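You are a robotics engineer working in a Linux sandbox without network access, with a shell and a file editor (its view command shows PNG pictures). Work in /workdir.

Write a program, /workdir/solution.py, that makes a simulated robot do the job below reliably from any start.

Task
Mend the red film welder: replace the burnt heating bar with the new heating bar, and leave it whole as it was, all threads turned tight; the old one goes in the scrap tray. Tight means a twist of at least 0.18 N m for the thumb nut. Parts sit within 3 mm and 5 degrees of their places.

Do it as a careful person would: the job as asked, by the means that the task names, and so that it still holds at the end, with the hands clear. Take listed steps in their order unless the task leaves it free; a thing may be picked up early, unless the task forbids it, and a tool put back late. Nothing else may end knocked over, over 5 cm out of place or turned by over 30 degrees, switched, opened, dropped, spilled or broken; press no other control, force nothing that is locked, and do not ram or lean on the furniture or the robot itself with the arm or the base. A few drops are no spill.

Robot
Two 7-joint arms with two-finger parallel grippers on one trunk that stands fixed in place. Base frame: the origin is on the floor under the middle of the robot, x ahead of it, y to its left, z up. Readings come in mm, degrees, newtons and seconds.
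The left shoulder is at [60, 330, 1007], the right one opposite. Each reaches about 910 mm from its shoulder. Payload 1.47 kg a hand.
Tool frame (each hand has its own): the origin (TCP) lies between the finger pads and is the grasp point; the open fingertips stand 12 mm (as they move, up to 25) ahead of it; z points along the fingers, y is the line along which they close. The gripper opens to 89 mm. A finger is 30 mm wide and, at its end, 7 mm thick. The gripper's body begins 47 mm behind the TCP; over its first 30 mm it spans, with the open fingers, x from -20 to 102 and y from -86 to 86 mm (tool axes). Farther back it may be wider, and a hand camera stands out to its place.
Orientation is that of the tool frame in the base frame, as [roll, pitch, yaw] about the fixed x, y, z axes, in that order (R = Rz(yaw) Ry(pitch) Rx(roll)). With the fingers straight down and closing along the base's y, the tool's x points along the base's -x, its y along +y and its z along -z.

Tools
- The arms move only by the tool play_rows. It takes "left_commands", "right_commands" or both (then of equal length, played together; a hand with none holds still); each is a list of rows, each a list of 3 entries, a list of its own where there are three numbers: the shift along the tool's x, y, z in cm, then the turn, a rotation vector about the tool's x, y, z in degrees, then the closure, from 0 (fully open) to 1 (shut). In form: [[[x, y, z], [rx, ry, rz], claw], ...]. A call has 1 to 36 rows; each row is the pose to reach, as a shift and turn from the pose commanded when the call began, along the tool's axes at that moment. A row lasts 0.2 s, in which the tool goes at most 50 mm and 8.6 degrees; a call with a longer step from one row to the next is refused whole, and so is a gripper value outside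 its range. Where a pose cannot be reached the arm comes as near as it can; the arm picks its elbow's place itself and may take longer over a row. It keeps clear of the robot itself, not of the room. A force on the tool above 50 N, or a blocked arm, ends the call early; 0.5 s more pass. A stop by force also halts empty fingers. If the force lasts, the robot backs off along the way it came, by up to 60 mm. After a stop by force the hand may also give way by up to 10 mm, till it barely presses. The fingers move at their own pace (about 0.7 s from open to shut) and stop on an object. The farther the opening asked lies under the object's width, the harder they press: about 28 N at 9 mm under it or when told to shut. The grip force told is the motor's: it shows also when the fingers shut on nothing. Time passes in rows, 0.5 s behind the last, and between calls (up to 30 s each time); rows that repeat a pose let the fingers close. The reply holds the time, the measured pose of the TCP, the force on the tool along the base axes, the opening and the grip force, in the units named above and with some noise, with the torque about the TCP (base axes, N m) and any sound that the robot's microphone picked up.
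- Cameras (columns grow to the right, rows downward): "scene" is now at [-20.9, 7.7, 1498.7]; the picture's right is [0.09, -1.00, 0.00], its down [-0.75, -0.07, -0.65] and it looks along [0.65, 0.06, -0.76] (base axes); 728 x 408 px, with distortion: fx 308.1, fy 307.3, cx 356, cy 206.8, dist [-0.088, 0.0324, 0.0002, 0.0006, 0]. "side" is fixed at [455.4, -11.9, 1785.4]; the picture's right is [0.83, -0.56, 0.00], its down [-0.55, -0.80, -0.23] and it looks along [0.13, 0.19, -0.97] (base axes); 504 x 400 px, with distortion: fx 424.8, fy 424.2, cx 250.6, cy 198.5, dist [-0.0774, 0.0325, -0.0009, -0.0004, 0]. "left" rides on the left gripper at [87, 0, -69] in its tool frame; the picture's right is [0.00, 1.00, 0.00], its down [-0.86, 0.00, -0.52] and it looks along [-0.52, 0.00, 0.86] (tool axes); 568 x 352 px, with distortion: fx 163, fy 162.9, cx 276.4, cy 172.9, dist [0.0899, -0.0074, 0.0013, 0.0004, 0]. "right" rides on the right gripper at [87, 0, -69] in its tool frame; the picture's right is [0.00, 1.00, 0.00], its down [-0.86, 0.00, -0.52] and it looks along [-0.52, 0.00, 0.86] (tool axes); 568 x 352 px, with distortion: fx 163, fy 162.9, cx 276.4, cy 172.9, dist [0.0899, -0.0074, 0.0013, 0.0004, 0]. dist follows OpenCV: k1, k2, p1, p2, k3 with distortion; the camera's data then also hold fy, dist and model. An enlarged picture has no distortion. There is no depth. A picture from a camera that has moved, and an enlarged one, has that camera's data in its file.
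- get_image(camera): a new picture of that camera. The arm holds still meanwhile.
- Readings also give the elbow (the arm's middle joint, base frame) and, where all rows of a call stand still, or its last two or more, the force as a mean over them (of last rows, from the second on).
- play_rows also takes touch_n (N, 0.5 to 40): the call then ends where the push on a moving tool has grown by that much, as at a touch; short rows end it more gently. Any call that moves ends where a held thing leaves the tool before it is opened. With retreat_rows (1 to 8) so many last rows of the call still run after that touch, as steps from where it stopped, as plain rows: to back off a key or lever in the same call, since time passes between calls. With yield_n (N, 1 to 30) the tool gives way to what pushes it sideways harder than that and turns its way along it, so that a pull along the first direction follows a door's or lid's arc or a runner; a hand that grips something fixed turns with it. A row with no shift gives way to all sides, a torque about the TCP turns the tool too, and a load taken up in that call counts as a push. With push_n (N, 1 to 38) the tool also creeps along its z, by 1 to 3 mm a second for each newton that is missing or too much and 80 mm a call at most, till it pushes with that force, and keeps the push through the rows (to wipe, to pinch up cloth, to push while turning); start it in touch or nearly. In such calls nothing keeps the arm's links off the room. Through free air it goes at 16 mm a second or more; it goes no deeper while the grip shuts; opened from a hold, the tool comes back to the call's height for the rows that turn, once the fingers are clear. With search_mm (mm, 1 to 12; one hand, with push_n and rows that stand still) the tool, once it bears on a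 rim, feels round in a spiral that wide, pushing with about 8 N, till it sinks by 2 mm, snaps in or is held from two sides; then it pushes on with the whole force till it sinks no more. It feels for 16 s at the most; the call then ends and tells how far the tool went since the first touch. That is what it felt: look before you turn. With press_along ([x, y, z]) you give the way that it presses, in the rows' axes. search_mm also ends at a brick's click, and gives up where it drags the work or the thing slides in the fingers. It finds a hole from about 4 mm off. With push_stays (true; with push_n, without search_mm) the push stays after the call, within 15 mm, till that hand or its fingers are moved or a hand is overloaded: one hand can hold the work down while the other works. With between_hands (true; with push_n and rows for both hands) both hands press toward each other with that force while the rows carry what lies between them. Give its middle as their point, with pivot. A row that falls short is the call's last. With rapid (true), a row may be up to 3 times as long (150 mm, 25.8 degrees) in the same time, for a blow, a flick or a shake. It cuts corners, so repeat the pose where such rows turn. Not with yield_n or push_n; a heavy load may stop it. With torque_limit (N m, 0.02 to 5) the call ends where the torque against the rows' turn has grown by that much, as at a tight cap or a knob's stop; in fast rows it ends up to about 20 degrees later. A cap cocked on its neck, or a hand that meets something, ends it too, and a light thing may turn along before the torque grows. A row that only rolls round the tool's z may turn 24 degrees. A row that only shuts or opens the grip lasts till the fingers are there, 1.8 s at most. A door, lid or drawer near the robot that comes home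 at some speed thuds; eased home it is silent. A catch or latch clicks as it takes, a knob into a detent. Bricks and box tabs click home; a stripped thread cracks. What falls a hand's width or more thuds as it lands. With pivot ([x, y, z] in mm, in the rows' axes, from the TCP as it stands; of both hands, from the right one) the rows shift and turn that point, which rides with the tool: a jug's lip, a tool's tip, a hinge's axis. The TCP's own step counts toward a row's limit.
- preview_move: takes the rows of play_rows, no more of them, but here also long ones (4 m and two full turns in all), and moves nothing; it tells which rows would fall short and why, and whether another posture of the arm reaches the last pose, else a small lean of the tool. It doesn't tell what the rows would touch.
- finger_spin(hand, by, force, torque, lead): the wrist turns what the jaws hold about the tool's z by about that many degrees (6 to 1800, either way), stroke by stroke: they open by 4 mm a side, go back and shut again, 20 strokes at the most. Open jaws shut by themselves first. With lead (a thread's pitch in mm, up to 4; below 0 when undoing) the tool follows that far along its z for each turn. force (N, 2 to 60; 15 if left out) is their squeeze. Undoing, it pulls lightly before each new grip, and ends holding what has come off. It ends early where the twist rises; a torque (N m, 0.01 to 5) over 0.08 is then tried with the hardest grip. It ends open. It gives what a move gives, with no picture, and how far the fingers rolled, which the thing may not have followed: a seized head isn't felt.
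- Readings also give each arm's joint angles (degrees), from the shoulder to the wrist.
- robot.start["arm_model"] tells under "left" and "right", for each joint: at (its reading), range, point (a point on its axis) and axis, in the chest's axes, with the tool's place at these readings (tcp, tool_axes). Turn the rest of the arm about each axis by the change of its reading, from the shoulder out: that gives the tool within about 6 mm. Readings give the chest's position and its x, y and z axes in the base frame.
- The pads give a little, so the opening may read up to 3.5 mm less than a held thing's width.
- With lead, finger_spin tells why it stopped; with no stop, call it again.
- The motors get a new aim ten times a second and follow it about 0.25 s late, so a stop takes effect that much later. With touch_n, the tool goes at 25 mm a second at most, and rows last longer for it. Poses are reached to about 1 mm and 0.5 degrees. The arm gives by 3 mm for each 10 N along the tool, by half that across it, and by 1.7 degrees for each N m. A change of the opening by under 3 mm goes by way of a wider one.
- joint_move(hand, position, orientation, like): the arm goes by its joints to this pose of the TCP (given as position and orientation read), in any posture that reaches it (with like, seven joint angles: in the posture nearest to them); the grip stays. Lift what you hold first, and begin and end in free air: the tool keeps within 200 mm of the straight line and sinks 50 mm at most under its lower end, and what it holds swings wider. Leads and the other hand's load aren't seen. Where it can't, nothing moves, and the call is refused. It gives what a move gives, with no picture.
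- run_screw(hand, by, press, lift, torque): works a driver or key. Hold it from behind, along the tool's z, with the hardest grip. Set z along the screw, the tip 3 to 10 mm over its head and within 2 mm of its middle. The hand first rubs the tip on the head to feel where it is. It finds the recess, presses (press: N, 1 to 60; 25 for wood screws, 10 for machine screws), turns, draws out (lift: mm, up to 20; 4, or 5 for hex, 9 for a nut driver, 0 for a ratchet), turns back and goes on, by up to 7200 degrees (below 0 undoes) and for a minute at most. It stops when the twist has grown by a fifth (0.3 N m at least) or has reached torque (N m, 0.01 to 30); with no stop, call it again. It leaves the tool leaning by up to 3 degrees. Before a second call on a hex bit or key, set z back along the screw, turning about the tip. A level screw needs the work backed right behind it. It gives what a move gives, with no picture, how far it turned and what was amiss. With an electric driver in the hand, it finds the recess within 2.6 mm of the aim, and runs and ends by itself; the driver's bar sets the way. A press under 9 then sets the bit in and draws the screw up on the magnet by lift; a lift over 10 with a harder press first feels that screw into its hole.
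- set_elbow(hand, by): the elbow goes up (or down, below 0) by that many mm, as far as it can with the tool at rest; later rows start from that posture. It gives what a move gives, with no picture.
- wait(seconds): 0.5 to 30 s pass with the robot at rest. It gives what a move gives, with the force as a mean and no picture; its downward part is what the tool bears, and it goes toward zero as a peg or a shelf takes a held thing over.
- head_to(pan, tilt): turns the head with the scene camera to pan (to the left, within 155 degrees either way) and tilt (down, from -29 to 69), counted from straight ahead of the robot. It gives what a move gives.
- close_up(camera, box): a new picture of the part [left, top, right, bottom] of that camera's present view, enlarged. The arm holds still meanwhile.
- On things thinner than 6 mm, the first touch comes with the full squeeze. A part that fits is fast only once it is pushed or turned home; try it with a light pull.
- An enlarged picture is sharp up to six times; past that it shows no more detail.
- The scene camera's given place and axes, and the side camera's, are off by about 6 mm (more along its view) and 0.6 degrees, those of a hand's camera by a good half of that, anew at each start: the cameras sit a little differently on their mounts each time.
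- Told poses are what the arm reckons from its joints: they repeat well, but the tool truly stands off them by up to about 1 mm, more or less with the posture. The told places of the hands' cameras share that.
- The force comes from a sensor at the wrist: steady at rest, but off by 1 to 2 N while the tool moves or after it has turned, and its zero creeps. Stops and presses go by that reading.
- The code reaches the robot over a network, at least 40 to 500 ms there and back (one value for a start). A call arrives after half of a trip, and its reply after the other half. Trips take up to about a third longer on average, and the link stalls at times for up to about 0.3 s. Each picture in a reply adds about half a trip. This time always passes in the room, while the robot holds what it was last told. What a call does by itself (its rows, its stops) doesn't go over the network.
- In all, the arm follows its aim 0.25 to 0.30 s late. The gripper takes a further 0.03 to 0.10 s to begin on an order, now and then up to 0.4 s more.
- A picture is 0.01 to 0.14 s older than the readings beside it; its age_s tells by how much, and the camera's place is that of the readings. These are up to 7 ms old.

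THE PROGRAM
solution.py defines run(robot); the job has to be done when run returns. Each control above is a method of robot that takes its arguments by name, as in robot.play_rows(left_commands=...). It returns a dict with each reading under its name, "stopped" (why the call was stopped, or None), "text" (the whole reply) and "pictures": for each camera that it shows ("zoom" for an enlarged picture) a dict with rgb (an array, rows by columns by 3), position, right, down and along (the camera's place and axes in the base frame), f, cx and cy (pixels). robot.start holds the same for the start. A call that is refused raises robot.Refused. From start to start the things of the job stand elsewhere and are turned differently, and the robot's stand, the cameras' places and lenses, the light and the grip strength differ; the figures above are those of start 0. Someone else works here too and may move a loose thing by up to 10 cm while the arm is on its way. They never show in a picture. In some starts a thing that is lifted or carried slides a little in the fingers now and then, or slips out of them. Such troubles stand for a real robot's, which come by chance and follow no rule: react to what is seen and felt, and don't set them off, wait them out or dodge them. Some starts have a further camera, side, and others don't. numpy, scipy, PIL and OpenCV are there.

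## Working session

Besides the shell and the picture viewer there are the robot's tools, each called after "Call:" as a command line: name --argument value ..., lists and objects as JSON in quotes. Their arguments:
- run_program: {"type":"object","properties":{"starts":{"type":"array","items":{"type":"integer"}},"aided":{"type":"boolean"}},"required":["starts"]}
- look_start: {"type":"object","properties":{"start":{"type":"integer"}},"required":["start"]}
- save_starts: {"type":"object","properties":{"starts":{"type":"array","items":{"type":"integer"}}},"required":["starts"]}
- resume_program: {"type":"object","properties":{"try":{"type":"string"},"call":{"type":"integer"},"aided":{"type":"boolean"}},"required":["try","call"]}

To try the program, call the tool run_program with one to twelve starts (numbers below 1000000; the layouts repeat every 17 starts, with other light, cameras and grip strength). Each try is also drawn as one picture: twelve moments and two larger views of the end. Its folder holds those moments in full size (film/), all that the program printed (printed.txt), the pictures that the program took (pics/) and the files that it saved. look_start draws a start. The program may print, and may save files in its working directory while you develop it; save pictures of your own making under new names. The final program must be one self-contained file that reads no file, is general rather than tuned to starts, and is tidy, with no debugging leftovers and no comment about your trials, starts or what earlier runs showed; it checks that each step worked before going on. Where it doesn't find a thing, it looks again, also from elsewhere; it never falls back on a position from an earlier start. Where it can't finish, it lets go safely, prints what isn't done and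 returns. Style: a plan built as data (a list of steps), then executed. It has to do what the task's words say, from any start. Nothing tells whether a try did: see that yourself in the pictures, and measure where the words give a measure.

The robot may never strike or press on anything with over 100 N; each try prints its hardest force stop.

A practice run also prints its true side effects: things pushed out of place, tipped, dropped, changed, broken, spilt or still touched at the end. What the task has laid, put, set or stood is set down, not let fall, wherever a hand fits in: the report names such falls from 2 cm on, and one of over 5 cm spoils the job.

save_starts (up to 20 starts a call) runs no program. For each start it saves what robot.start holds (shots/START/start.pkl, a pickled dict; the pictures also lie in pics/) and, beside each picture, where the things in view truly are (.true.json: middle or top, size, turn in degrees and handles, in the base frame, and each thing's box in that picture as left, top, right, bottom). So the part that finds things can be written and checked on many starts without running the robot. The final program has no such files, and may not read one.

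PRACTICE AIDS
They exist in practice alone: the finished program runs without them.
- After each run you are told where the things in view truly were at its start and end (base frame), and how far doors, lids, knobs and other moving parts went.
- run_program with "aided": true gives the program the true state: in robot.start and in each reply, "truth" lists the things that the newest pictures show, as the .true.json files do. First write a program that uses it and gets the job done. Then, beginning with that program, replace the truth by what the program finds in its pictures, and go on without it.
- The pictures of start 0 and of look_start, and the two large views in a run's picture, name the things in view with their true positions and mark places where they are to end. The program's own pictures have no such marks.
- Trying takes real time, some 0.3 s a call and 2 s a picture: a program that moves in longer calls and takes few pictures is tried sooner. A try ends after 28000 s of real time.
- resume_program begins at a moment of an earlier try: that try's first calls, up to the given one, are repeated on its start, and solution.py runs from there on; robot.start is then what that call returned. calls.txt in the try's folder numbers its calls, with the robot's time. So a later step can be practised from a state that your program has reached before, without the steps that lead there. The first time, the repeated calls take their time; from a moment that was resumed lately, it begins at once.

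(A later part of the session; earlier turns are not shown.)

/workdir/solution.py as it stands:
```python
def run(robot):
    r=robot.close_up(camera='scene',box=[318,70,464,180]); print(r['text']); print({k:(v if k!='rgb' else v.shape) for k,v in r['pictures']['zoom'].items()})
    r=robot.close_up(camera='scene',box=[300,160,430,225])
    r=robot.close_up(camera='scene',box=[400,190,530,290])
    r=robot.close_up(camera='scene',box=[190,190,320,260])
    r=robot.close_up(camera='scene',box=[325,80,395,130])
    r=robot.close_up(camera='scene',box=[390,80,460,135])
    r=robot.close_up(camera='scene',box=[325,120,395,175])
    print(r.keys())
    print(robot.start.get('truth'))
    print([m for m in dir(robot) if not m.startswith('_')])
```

View /workdir/v/a.png

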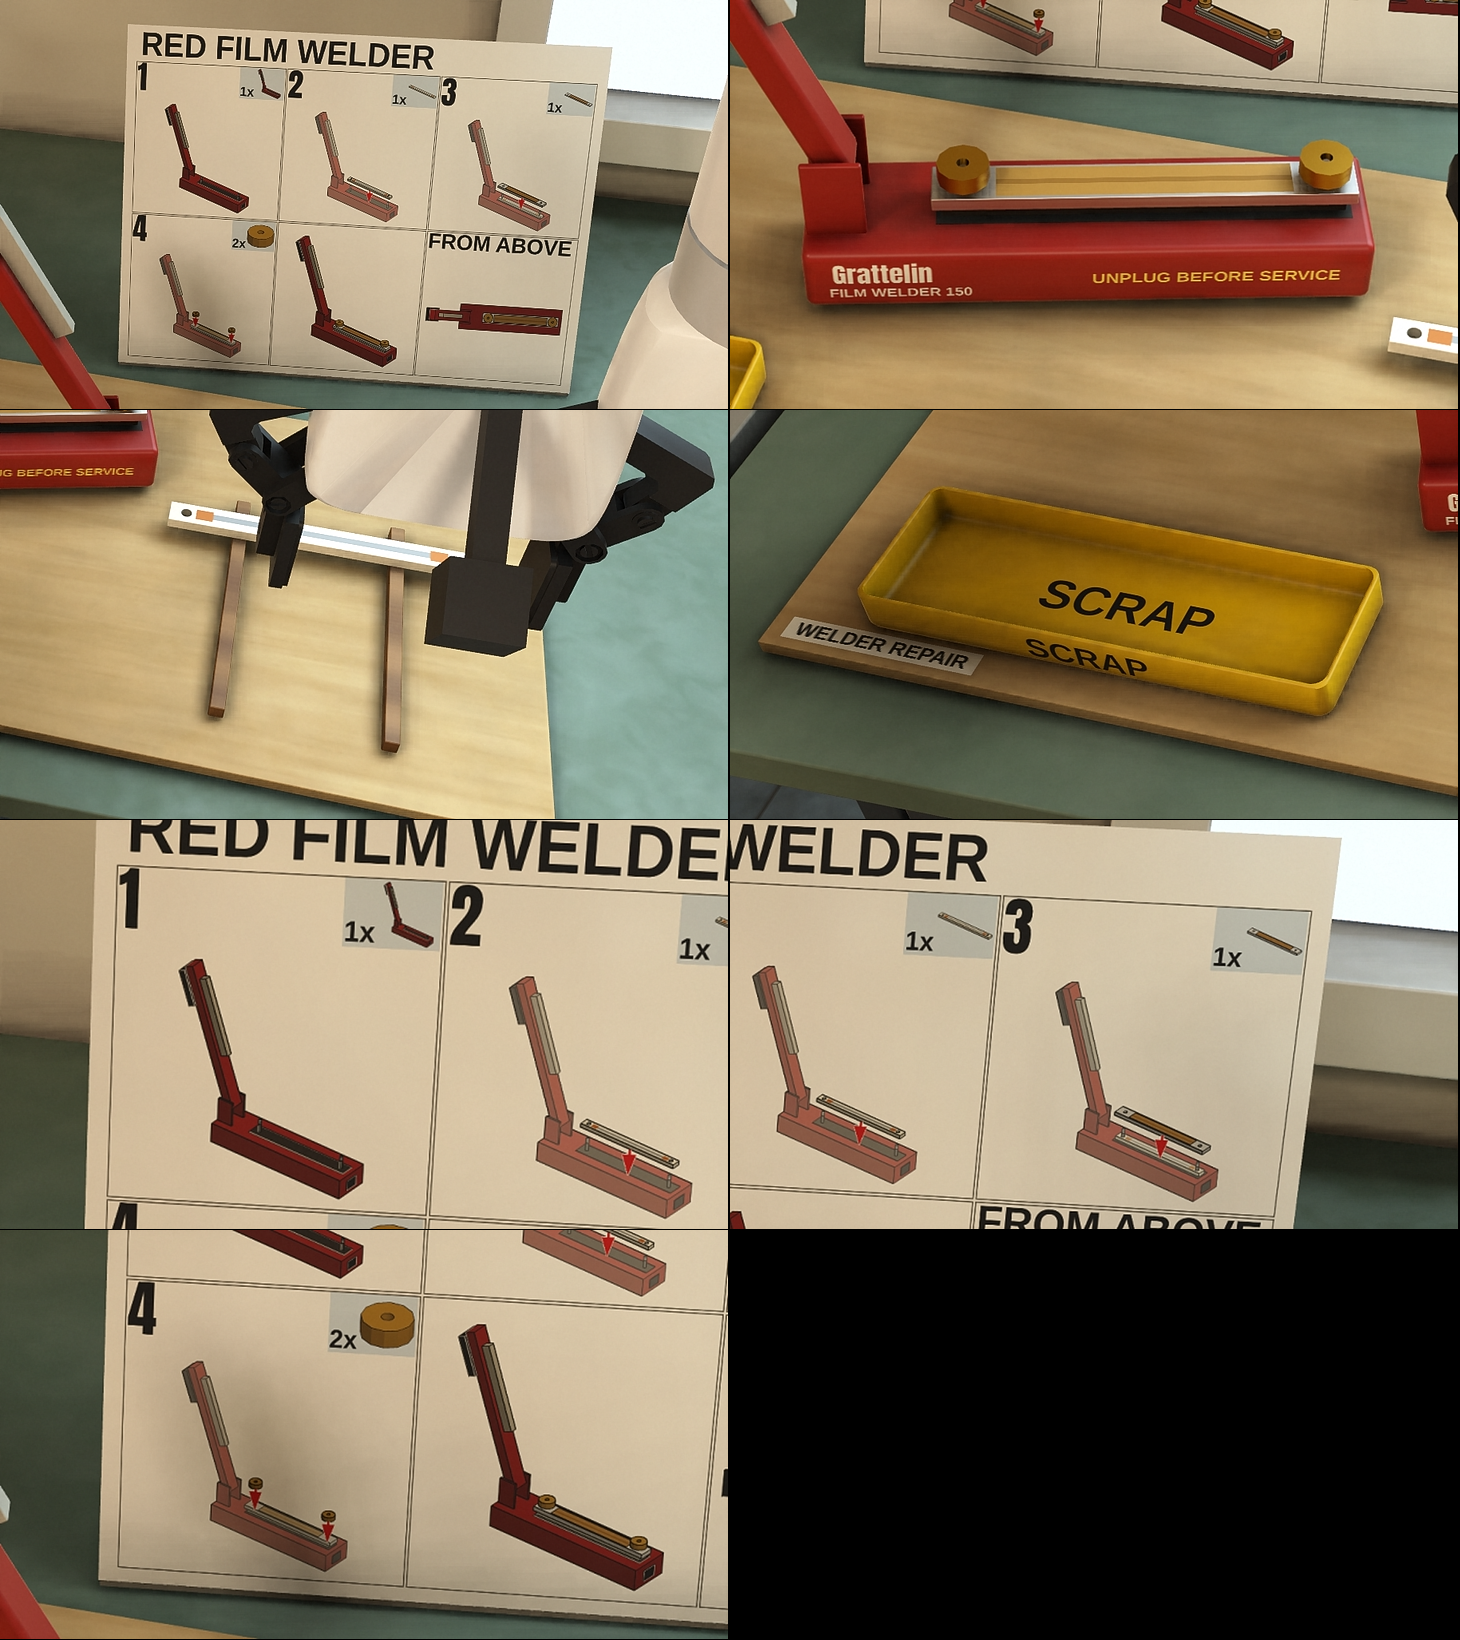

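View /workdir/v/sc1.png

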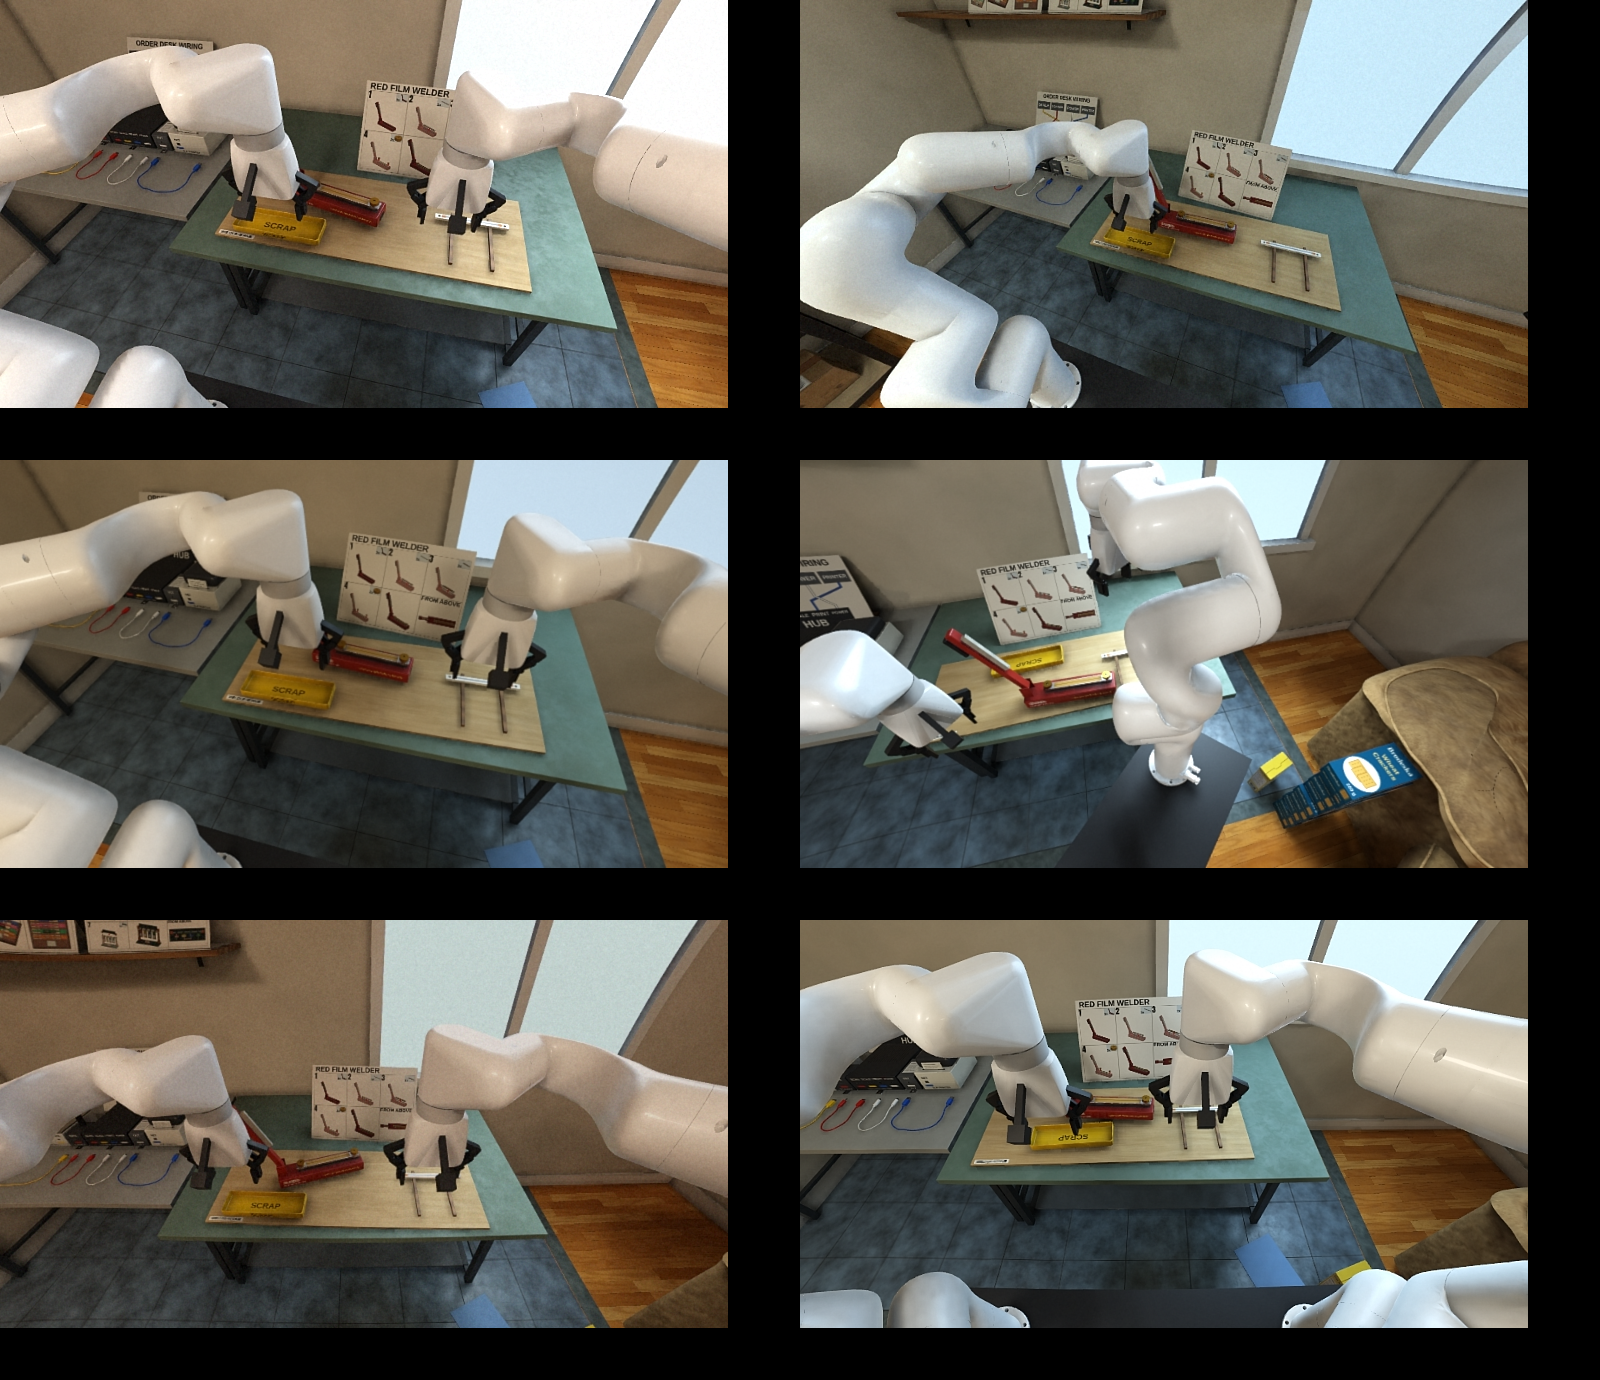

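View /workdir/v/sc2.png

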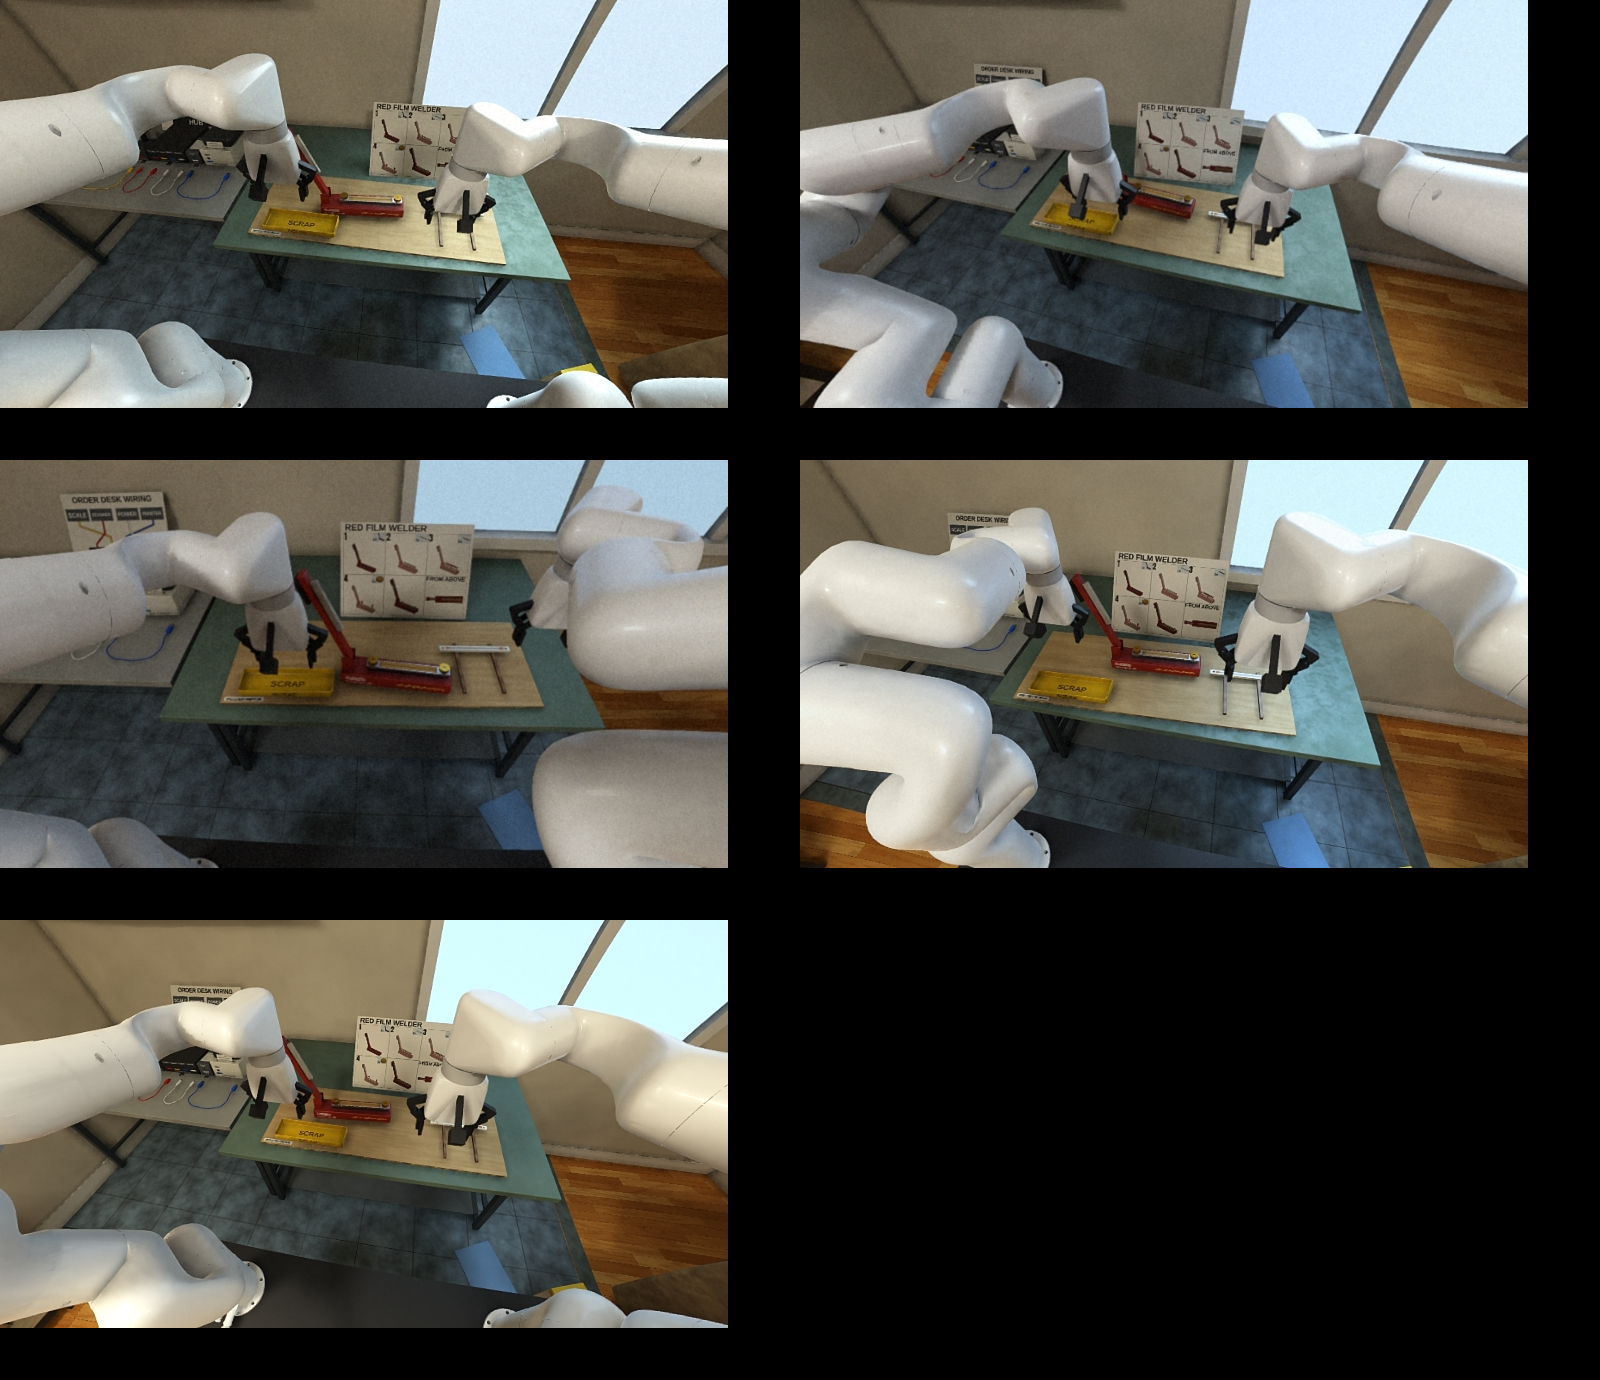

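```bash
cd /workdir; mkdir -p dev; cat > dev/base.py <<'E'
import numpy as np, cv2, math, pickle
from scipy.spatial.transform import Rotation as Rot
np.set_printoptions(precision=2,suppress=True,linewidth=200)
UP=np.array([0,0,1.])
def rz(a): return Rot.from_euler('z',a,degrees=True).as_matrix()
def ry(a): return Rot.from_euler('y',a,degrees=True).as_matrix()
def down(heading,lean=0):
    """tool x along heading; lean>0 raises the camera side"""
    return rz(heading)@np.diag([1.,-1,-1])@ry(lean)
def vec(a): return np.array([math.cos(math.radians(a)),math.sin(math.radians(a)),0])
class Arm:
    def __init__(s,robot,name):
        s.robot=robot;s.name=name;s.read(robot.start);s.claw=max(0,1-s.gap/89) if s.r[name+'_grip_force']<3 else 1
        s.cp,s.cR=s.p.copy(),s.R.copy()
    def read(s,r):
        s.r=r;n=s.name
        s.p=np.array(r[n+'_position']);s.R=Rot.from_euler('xyz',r[n+'_orientation'],degrees=True).as_matrix()
        s.F=np.array(r[n+'_contact_force']);s.T=np.array(r[n+'_ft_torque']);s.gap=r[n+'_finger_gap'];s.q=np.array(r[n+'_joint angles'])
    def sync(s): s.cp,s.cR=s.p.copy(),s.R.copy()
    def rows(s,poses):
        return [[list(map(float,s.cR.T@(p-s.cp)/10)),list(map(float,Rot.from_matrix(s.cR.T@R).as_rotvec(degrees=True))),float(c)] for p,R,c in poses]
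    def play(s,poses,**kw):
        r=s.robot.play_rows(**{s.name+'_commands':s.rows(poses)},**kw);s.read(r);s.claw=poses[-1][2]
        if r['stopped'] or 'push_n' in kw: s.sync()
        else: s.cp,s.cR=poses[-1][0].copy(),poses[-1][1].copy()
        return r
    def go(s,p=None,R=None,claw=None,step=40,hold=0,**kw):
        p=s.cp if p is None else np.array(p,float);R=s.cR if R is None else R;c=s.claw if claw is None else claw
        rv=Rot.from_matrix(s.cR.T@R).as_rotvec()
        n=max(1,int(np.ceil(max(np.linalg.norm(p-s.cp)/step,np.degrees(np.linalg.norm(rv))/8))))
        poses=[(s.cp+(p-s.cp)*k/n,s.cR@Rot.from_rotvec(rv*k/n).as_matrix(),c) for k in range(1,n+1)]+[(p,R,c)]*hold
        for i in range(0,len(poses),36):
            r=s.play(poses[i:i+36],**kw)
            if r['stopped']: break
        return r
    def show(s,tag=''):
        print(tag,s.name,'t',s.r['t'],'p',s.p,'err',s.p-s.cp,'rerr',Rot.from_matrix(s.R@s.cR.T).as_rotvec(degrees=True),'F',s.F,'T',s.T,'gap',s.gap,'gf',s.r[s.name+'_grip_force'],'q',s.q,'stop',s.r['stopped'])
def thing(r,name): return [t for t in r['truth'] if t['name']==name and 'centre' in t]
E
cat > dev/e1.py <<'E'
def run(robot):
    L=Arm(robot,'left');R=Arm(robot,'right')
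    r=R.go([430,-300,1030]);R.show();print(r['text']);print(r.keys(),r['pictures'].keys())
    r=L.go([500,60,1000]);L.show()
    print(robot.preview_move(left_commands=L.rows([(L.cp,down(-90),0)]))['text'])
    print(robot.preview_move(left_commands=L.rows([(L.cp,down(90),0)]))['text'])
    r=L.go(R=down(-90));L.show();print(r['text'])
    r=L.go([615,33,900]);L.show()
    robot.get_image(camera='left')
    robot.get_image(camera='scene')
    r=L.go([615,33,850],claw=0.6,hold=3);L.show()
    robot.get_image(camera='left')
    robot.close_up(camera='left',box=[226,20,326,82])
    robot.close_up(camera='left',box=[176,140,376,264])
    robot.close_up(camera='left',box=[226,220,326,282])
    r=L.go([615,33,900]);L.show()
    r=L.go([540,33,900]);L.show()
    for c in [0,0.3,0.5,0.7,0.8,1.0]:
        L.go([540,33,775],claw=c,hold=3);L.show()
        r=L.go([540,33,745],step=2,touch_n=3);L.show('touch');print(r['text'][:300])
        L.go([540,33,775])
E
cat dev/base.py dev/e1.py > solution.py
```

```text
(no output)
```

Call:
run_program --starts '[0]' --aided true

```text
start 0: the program ran to its end; ended at 46 s after 33 calls; force stops 2, the hardest at 50 N; side effects: none; picture: runs/003_start0/film.png
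truly, at the start (base frame, mm): red film welder middle [615.0, 63.0, 785.0], turned -90.0 degrees; new heating bar middle [691.0, -177.0, 754.0], turned -90.0 degrees; bar cover middle [615.0, 33.0, 796.0], turned -90.0 degrees; thumb nut middle [615.0, 128.0, 807.0], turned -90.0 degrees; thumb nut middle [616.0, -62.0, 807.0], turned -90.0 degrees; burnt heating bar middle [615.0, 33.0, 788.0], turned -90.0 degrees; scrap tray top [556.0, 368.0, 744.0], turned -90.0 degrees; film welder arm middle [615.0, 250.0, 962.0], turned to 112.0 degrees (shut 0.0, open 112.0); scrap tray middle [556.0, 368.0, 752.0], turned -90.0 degrees; welder repair board middle [661.0, 108.0, 740.0], turned -90.0 degrees
truly, at the end (base frame, mm): red film welder middle [615.0, 63.0, 785.0], turned -90.0 degrees; new heating bar middle [691.0, -177.0, 754.0], turned -90.0 degrees; bar cover middle [615.0, 33.0, 796.0], turned -90.0 degrees; thumb nut middle [615.0, 128.0, 807.0], turned -90.0 degrees; thumb nut middle [616.0, -62.0, 807.0], turned -90.0 degrees; burnt heating bar middle [615.0, 33.0, 788.0], turned -90.0 degrees; scrap tray top [556.0, 368.0, 744.0], turned -90.0 degrees; welder repair board middle [661.0, 108.0, 740.0], turned -90.0 degrees; film welder arm middle [615.0, 250.0, 962.0], turned to 112.0 degrees (shut 0.0, open 112.0); scrap tray middle [556.0, 368.0, 752.0], turned -90.0 degrees
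truly, parts that move: film welder arm turns from 0 (shut) to 112 (open) degrees: 112 at the start, 112 to 112 on the way, 112 at the end
_elbow: [163.0, 113.1, 1184.1]
ri
 left t 32.3 p [541.   33.3 775.3] err [1.  0.3 0.3] rerr [ 0.  -0.1 -0. ] F [-0.1  0.3 -0.3] T [-0.04 -0.01  0.  ] gap 27.1 gf 0.1 q [ 74.5  46.3 -50.2 103.   43.9  52.2 -85.5] stop None
touch left t 34.6 p [540.7  33.1 765.1] err [0. 0. 0.] rerr [0. 0. 0.] F [0.3 0.  0.4] T [0.02 0.08 0.  ] gap 27.1 gf 0.6 q [ 73.7  47.1 -49.  102.9  44.5  51.2 -85.8] stop stopped in row 7 (left hand): the force on the tool changed by as much as was asked; the commanded pose now lies on the row's line, as far along as the tool got
t: 34.6
left_position: [540.7, 33.1, 765.1]
left_orientation: [-179.5, 0.3, -89.9]
left_contact_force: [0.3, 0.0, 0.4]
left_ft_torque: [0.02, 0.08, 0.0]
left_finger_gap: 27.1
left_grip_force: 0.6
left_joint angles: [73.7, 47.1, -49.0, 102.9, 44.5, 51.2, -85.8]
left_elbow: [164.9, 112.0, 1181.1]
righ
 left t 37.6 p [540.3  33.2 774.8] err [ 0.3  0.2 -0.2] rerr [0. 0. 0.] F [ 0.2 -0.1 -0.1] T [0.02 0.03 0.  ] gap 18.2 gf 0.1 q [ 74.3  46.  -49.8 103.2  43.5  51.8 -85.3] stop None
touch left t 39.8 p [540.4  33.1 765.4] err [0. 0. 0.] rerr [0. 0. 0.] F [0.  0.3 0.2] T [-0.02  0.02  0.  ] gap 18.2 gf 0.4 q [ 73.5  46.8 -48.6 103.1  44.1  50.9 -85.5] stop stopped in row 7 (left hand): the force on the tool changed by as much as was asked; the commanded pose now lies on the row's line, as far along as the tool got
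t: 39.8
left_position: [540.4, 33.1, 765.4]
left_orientation: [-179.5, 0.3, -89.9]
left_contact_force: [0.0, 0.3, 0.2]
left_ft_torque: [-0.02, 0.02, 0.0]
left_finger_gap: 18.2
left_grip_force: 0.4
left_joint angles: [73.5, 46.8, -48.6, 103.1, 44.1, 50.9, -85.5]
left_elbow: [164.9, 113.9, 1182.1]
rig
 left t 42.8 p [539.5  33.1 775. ] err [-0.5  0.1  0. ] rerr [0. 0. 0.] F [0.2 0.  0.1] T [-0.01  0.03  0.  ] gap 0.0 gf 21.4 q [ 74.1  45.6 -49.4 103.4  43.   51.5 -85. ] stop None
touch left t 45.1 p [539.5  33.1 764.2] err [0. 0. 0.] rerr [0. 0. 0.] F [-0.2  0.4  0.5] T [-0.05 -0.05  0.01] gap 0.0 gf 21.0 q [ 73.3  46.6 -48.2 103.3  43.7  50.5 -85.3] stop stopped in row 7 (left hand): the force on the tool changed by as much as was asked; the commanded pose now lies on the row's line, as far along as the tool got
t: 45.1
left_position: [539.5, 33.1, 764.2]
left_orientation: [-179.5, 0.3, -89.9]
left_contact_force: [-0.2, 0.4, 0.5]
left_ft_torque: [-0.05, -0.05, 0.01]
left_finger_gap: 0.0
left_grip_force: 21.0
left_joint angles: [73.3, 46.6, -48.2, 103.3, 43.7, 50.5, -85.3]
left_elbow: [166.0, 113.9, 1182.8]
```

```bash
cd /workdir; d=$(ls -d runs/* | tail -1); cat $d/printed.txt; ls $d/pics | head -40
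```

```text
 right t 1.6 p [ 429.8 -300.  1030. ] err [-0.2  0.   0. ] rerr [ 0.1 -0.   0.1] F [-0.2  0.2 -0.1] T [-0.04 -0.02  0.  ] gap 88.8 gf 0.0 q [  70.5  -37.9  -50.6  125.7  -28.5   81.6 -148.9] stop None
t: 1.6
left_position: [492.3, 314.9, 1042.9]
left_orientation: [179.9, -0.1, 180.0]
left_contact_force: [0.1, 0.1, 0.1]
left_ft_torque: [0.0, 0.0, 0.0]
left_finger_gap: 88.8
left_grip_force: 0.1
left_joint angles: [73.1, -21.4, -60.9, 113.4, -19.1, 78.2, -161.9]
left_elbow: [79.9, 423.0, 1289.1]
right_position: [429.8, -300.0, 1030.0]
right_orientation: [179.9, 0.0, -180.0]
right_contact_force: [-0.2, 0.2, -0.1]
right_ft_torque: [-0.04, -0.02, 0.0]
right_finger_gap: 88.8
right_grip_force: 0.0
right_joint angles: [70.5, -37.9, -50.6, 125.7, -28.5, 81.6, -148.9]
right_elbow: [46.9, -488.0, 1258.9]
right joints allow a turn about the tool's z of: [350.0, -60.0]
chest position: [0.2, -0.1, 1007.0]
chest axes: [[1.0, 0.0, 0.0], [0.0, 1.0, 0.0], [0.0, 0.0, 1.0]]
head pan, tilt: [5.4, 49.2]
dict_keys(['stopped', 'text', 't', 'left_position', 'left_orientation', 'left_contact_force', 'left_ft_torque', 'left_finger_gap', 'left_grip_force', 'left_joint angles', 'left_elbow', 'right_position', 'right_orientation', 'right_contact_force', 'right_ft_torque', 'right_finger_gap', 'right_grip_force', 'right_joint angles', 'right_elbow', "right joints allow a turn about the tool's z of", 'chest position', 'chest axes', 'head pan, tilt', 'truth', 'pictures']) dict_keys([])
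 left t 3.9 p [499.9  59.8 999.8] err [-0.1 -0.2 -0.2] rerr [0.1 0.  0.1] F [-0.5  0.3  0.2] T [-0.04 -0.08  0.  ] gap 88.8 gf 0.1 q [  83.9   14.   -58.   101.5   12.3   71.6 -157.3] stop None
every row is in reach
left hand would fall short: row 1 (row 1: joint 7 at its end (1 is at the shoulder); short by 0.0 mm and 17.0 degrees; another posture of the arm reaches the last pose)
 left t 7.9 p [499.6  60.  999.8] err [-0.4  0.  -0.2] rerr [0.1 0.1 0.2] F [-2.5 -0.9 -0.3] T [ 0.14 -0.38  0.01] gap 88.8 gf 0.0 q [ 95.1  21.5 -73.8 101.3  21.4  73.7 -73.6] stop None
t: 7.9
left_position: [499.6, 60.0, 999.8]
left_orientation: [179.9, 0.1, -89.8]
left_contact_force: [-2.5, -0.9, -0.3]
left_ft_torque: [0.14, -0.38, 0.01]
left_finger_gap: 88.8
left_grip_force: 0.0
left_joint angles: [95.1, 21.5, -73.8, 101.3, 21.4, 73.7, -73.6]
left_elbow: [99.1, 205.0, 1274.0]
right_position: [429.9, -300.0, 1030.1]
right_orientation: [180.0, 0.0, 179.9]
right_contact_force: [-0.1, 0.3, -0.2]
right_ft_torque: [-0.04, -0.01, 0.0]
right_finger_gap: 88.8
right_grip_force: 0.2
right_joint angles: [70.5, -37.7, -50.6, 125.6, -28.5, 81.7, -148.8]
right_elbow: [46.9, -488.0, 1258.9]
left joints allow a turn about the tool's z of: [110.0, -280.0]
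chest position: [0.2, -0.1, 1007.0]
chest axes: [[1.0, 0.0, 0.0], [0.0, 1.0, 0.0001], [0.0, -0.0001, 1.0]]
head pan, tilt: [5.4, 49.2]
 left t 9.6 p [614.5  32.8 900.6] err [-0.5 -0.2  0.6] rerr [0.2 0.2 0. ] F [-1.9 -1.1  0.1] T [ 0.18 -0.31  0.02] gap 88.8 gf 0.4 q [ 63.2  47.2 -54.   77.6  38.   74.3 -81.9] stop None
 left t 12.6 p [614.9  33.5 850.7] err [-0.1  0.5  0.7] rerr [0.1 0.2 0.1] F [-2.1 -0.7 -0.2] T [ 0.13 -0.33  0.02] gap 35.6 gf 0.1 q [ 62.7  49.8 -51.   81.1  39.7  68.2 -83.1] stop None
 left t 16.0 p [615.2  33.2 899.7] err [ 0.2  0.2 -0.3] rerr [0.  0.  0.1] F [-1.8 -0.4 -0.8] T [ 0.09 -0.28  0.02] gap 35.6 gf 0.0 q [ 63.3  47.1 -53.9  77.9  38.   73.8 -82. ] stop None
 left t 17.4 p [539.5  33.9 900. ] err [-0.5  0.9  0. ] rerr [0.  0.  0.1] F [-2.3 -1.2 -0.2] T [ 0.2  -0.36  0.02] gap 35.6 gf 0.0 q [ 80.3  36.4 -60.7  98.5  34.5  66.  -80.3] stop None
 left t 19.2 p [541.2  33.1 795.4] err [0. 0. 0.] rerr [0. 0. 0.] F [-2.3 -0.6  2. ] T [ 0.14 -0.39  0.02] gap 89.1 gf 0.4 q [ 75.8  45.  -52.6 102.6  43.3  54.8 -85.3] stop stopped in row 5 (left hand): the force on the tool passed its limit at 50 N (the readings are from after the stop); the commanded pose is now the measured one
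touch left t 20.8 p [541.5  33.  795.2] err [0. 0. 0.] rerr [0. 0. 0.] F [-0.8  0.3  2.1] T [ 0.01 -0.12  0.01] gap 89.1 gf 0.2 q [ 75.7  44.9 -52.4 102.7  43.2  54.6 -85.2] stop stopped in row 3 (left hand): the force on the tool changed by as much as was asked; the commanded pose now lies on the row's line, as far along as the tool got
t: 20.8
left_position: [541.5, 33.0, 795.2]
left_orientation: [-179.7, -0.1, -89.8]
left_contact_force: [-0.8, 0.3, 2.1]
left_ft_torque: [0.01, -0.12, 0.01]
left_finger_gap: 89.1
left_grip_force: 0.2
left_joint angles: [75.7, 44.9, -52.4, 102.7, 43.2, 54.6, -85.2]
left_elbow: [157.2, 117.9, 1192.0]

 left t 23.8 p [536.6  33.2 775. ] err [0. 0. 0.] rerr [0. 0. 0.] F [-4.7  0.4  5.1] T [-0.02 -0.27 -0.01] gap 62.7 gf 0.0 q [ 75.5  46.  -50.7 104.1  44.5  51.6 -85.6] stop stopped in row 2 (left hand): the force on the tool passed its limit at 50 N (the readings are from after the stop); the commanded pose is now the measured one
touch left t 25.0 p [535.7  33.3 775. ] err [0. 0. 0.] rerr [0. 0. 0.] F [-6.6  1.2  4.2] T [ 0.03 -0.3   0.03] gap 62.0 gf 0.0 q [ 75.9  45.9 -50.8 104.5  44.3  51.3 -85.5] stop stopped in row 1 (left hand): the force on the tool changed by as much as was asked; the commanded pose now lies on the row's line, as far along as the tool got
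t: 25.0
left_position: [535.7, 33.3, 775.0]
left_orientation: [-179.1, 0.3, -89.9]
left_contact_force: [-6.6, 1.2, 4.2]
left_ft_torque: [0.03, -0.3, 0.03]
left_finger_gap: 62.0
left_grip_force: 0.0
left_joint angles: [75.9, 45.9, -50.8, 104.5, 44.3, 51.3, -85.5]
left_elbow: [156.1, 114.0, 1187.0]
ri
 left t 27.9 p [541.2  33.6 774.4] err [ 1.2  0.6 -0.6] rerr [-0.   0.3  0. ] F [-3.2  0.5  1.4] T [ 0.01 -0.09  0.01] gap 43.9 gf 0.1 q [ 74.5  46.5 -50.3 103.   44.1  52.1 -85.6] stop None
touch left t 29.3 p [541.3  33.2 773. ] err [0. 0. 0.] rerr [0. 0. 0.] F [-2.   0.  -1.1] T [-0.02  0.1   0.  ] gap 43.9 gf 0.1 q [ 74.3  46.7 -50.  102.8  44.1  52.1 -85.6] stop stopped in row 3 (left hand): the force on the tool changed by as much as was asked; the commanded pose now lies on the row's line, as far along as the tool got
t: 29.3
left_position: [541.3, 33.2, 773.0]
left_orientation: [-179.6, 0.3, -89.9]
left_contact_force: [-2.0, 0.0, -1.1]
left_ft_torque: [-0.02, 0.1, 0.0]
left_finger_gap: 43.9
left_grip_force: 0.1
left_joint angles: [74.3, 46.7, -50.0, 102.8, 44.1, 52.1, -85.6]
left_elbow: [163.0, 113.1, 1184.1]
ri
 left t 32.3 p [541.   33.3 775.3] err [1.  0.3 0.3] rerr [ 0.  -0.1 -0. ] F [-0.1  0.3 -0.3] T [-0.04 -0.01  0.  ] gap 27.1 gf 0.1 q [ 74.5  46.3 -50.2 103.   43.9  52.2 -85.5] stop None
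touch left t 34.6 p [540.7  33.1 765.1] err [0. 0. 0.] rerr [0. 0. 0.] F [0.3 0.  0.4] T [0.02 0.08 0.  ] gap 27.1 gf 0.6 q [ 73.7  47.1 -49.  102.9  44.5  51.2 -85.8] stop stopped in row 7 (left hand): the force on the tool changed by as much as was asked; the commanded pose now lies on the row's line, as far along as the tool got
t: 34.6
left_position: [540.7, 33.1, 765.1]
left_orientation: [-179.5, 0.3, -89.9]
left_contact_force: [0.3, 0.0, 0.4]
left_ft_torque: [0.02, 0.08, 0.0]
left_finger_gap: 27.1
left_grip_force: 0.6
left_joint angles: [73.7, 47.1, -49.0, 102.9, 44.5, 51.2, -85.8]
left_elbow: [164.9, 112.0, 1181.1]
righ
 left t 37.6 p [540.3  33.2 774.8] err [ 0.3  0.2 -0.2] rerr [0. 0. 0.] F [ 0.2 -0.1 -0.1] T [0.02 0.03 0.  ] gap 18.2 gf 0.1 q [ 74.3  46.  -49.8 103.2  43.5  51.8 -85.3] stop None
touch left t 39.8 p [540.4  33.1 765.4] err [0. 0. 0.] rerr [0. 0. 0.] F [0.  0.3 0.2] T [-0.02  0.02  0.  ] gap 18.2 gf 0.4 q [ 73.5  46.8 -48.6 103.1  44.1  50.9 -85.5] stop stopped in row 7 (left hand): the force on the tool changed by as much as was asked; the commanded pose now lies on the row's line, as far along as the tool got
t: 39.8
left_position: [540.4, 33.1, 765.4]
left_orientation: [-179.5, 0.3, -89.9]
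left_contact_force: [0.0, 0.3, 0.2]
left_ft_torque: [-0.02, 0.02, 0.0]
left_finger_gap: 18.2
left_grip_force: 0.4
left_joint angles: [73.5, 46.8, -48.6, 103.1, 44.1, 50.9, -85.5]
left_elbow: [164.9, 113.9, 1182.1]
rig
 left t 42.8 p [539.5  33.1 775. ] err [-0.5  0.1  0. ] rerr [0. 0. 0.] F [0.2 0.  0.1] T [-0.01  0.03  0.  ] gap 0.0 gf 21.4 q [ 74.1  45.6 -49.4 103.4  43.   51.5 -85. ] stop None
touch left t 45.1 p [539.5  33.1 764.2] err [0. 0. 0.] rerr [0. 0. 0.] F [-0.2  0.4  0.5] T [-0.05 -0.05  0.01] gap 0.0 gf 21.0 q [ 73.3  46.6 -48.2 103.3  43.7  50.5 -85.3] stop stopped in row 7 (left hand): the force on the tool changed by as much as was asked; the commanded pose now lies on the row's line, as far along as the tool got
t: 45.1
left_position: [539.5, 33.1, 764.2]
left_orientation: [-179.5, 0.3, -89.9]
left_contact_force: [-0.2, 0.4, 0.5]
left_ft_torque: [-0.05, -0.05, 0.01]
left_finger_gap: 0.0
left_grip_force: 21.0
left_joint angles: [73.3, 46.6, -48.2, 103.3, 43.7, 50.5, -85.3]
left_elbow: [166.0, 113.9, 1182.8]

000_left.json
000_left.png
000_right.json
000_right.png
000_scene.json
000_scene.png
000_side.json
000_side.png
008_left.json
008_left.png
009_scene.json
009_scene.png
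011_left.json
011_left.png
012_zoom.json
012_zoom.png
013_zoom.json
013_zoom.png
014_zoom.json
014_zoom.png
```

```bash
cd /workdir; cat > dev/mont.py <<'E'
import sys,glob
from PIL import Image,ImageDraw
def mont(fs,out='v/a.png',cols=2,scale=1.0):
    ims=[Image.open(f).convert('RGB') for f in fs]
    ims=[i.resize((int(i.width*scale),int(i.height*scale)),Image.LANCZOS) if scale!=1 else i for i in ims]
    w=max(i.width for i in ims);h=max(i.height for i in ims)
    W=Image.new('RGB',(w*cols,h*((len(ims)+cols-1)//cols)))
    for k,(i,f) in enumerate(zip(ims,fs)):
        ImageDraw.Draw(i).text((2,2),f.split('/')[-1],fill=(0,255,0))
        W.paste(i,((k%cols)*w,(k//cols)*h))
    W.save(out)
if __name__=='__main__':
    mont(sys.argv[3:],cols=int(sys.argv[1]),scale=float(sys.argv[2]))
E
d=runs/003_start0/pics; python3 dev/mont.py 2 1 $d/008_left.png $d/011_left.png $d/012_zoom.png $d/013_zoom.png $d/014_zoom.png; cat $d/012_zoom.json $d/011_left.json
```

```text
{"position": [615.9, -52.4, 919.5], "right": [-1.0, -0.0021, 0.0058], "down": [0.0012, 0.8551, 0.5185], "along": [-0.0062, 0.5185, -0.8551], "f": 955.9, "cx": 286.3, "cy": 856.4, "age_s": 0.033}{"position": [615.9, -52.4, 919.5], "right": [-1.0, -0.0022, 0.0058], "down": [0.0011, 0.8551, 0.5184], "along": [-0.0062, 0.5184, -0.8551], "f": 163.0, "cx": 276.4, "cy": 172.9, "fy": 162.9, "dist": [0.0899, -0.0074, 0.0013, 0.0004, 0], "model": "radial", "age_s": 0.039}
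```

View /workdir/v/a.png

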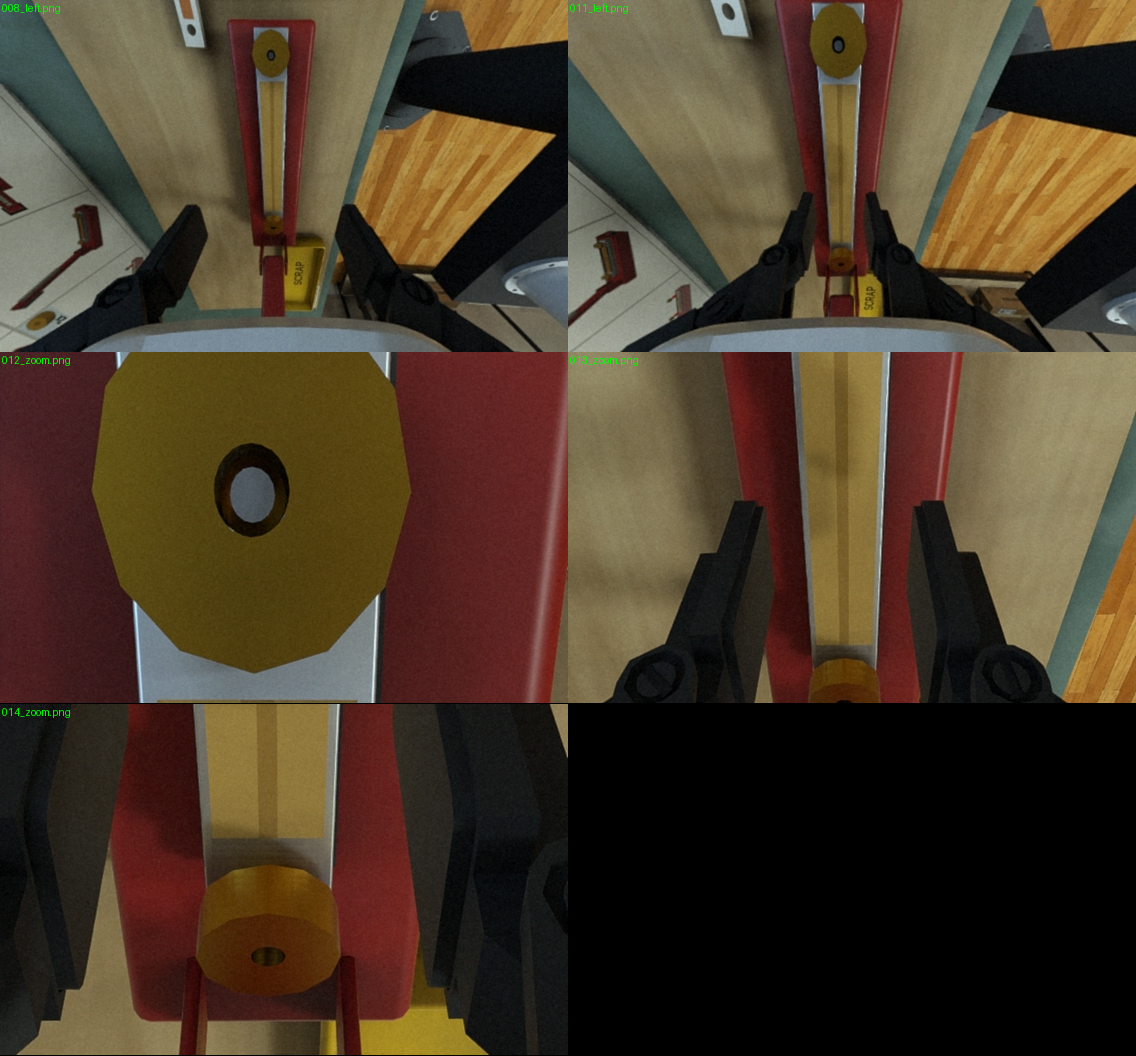

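```bash
cd /workdir; cat > dev/e1.py <<'E'
def nuts(r): return [(t['centre'],t['yaw'],t['tilt']) for t in thing(r,'thumb nut')]
def run(robot):
    L=Arm(robot,'left');R=Arm(robot,'right')
    R.go([500,-161,1000],down(-90+0))
    R.go([615.5,-62,900],claw=0.55)
    R.go([615.5,-62,827],step=20,hold=2);R.show()
    robot.close_up(camera='right',box=[226,175,326,237])
    R.go(claw=0.8,hold=4);R.show('grip')
    robot.close_up(camera='right',box=[226,175,326,237])
    h=-90
    for k in range(8):
        h+=3 if k<5 else 15
        r=R.go(R=down(h),hold=2);R.show('turn');print(nuts(r),thing(r,'red film welder')[0]['yaw'])
    r=robot.finger_spin(hand='right',by=-360,force=15,lead=-1.0);R.read(r);R.sync();R.show('spin');print(r['text'].split('t: ')[0],[k for k in r if not k.startswith(('left','right_'))],nuts(r))
    print(r['text'][-500:])
    r=robot.get_image(camera='right');print(nuts(r))
    r=robot.finger_spin(hand='right',by=-1800,force=15,lead=-1.0);R.read(r);R.sync();R.show('spin');print(r['text'].split('t: ')[0],nuts(r))
    print(r['text'][-500:])
    r=robot.get_image(camera='right');print(nuts(r))
E
cat dev/base.py dev/e1.py > solution.py
```

```text
(no output)
```

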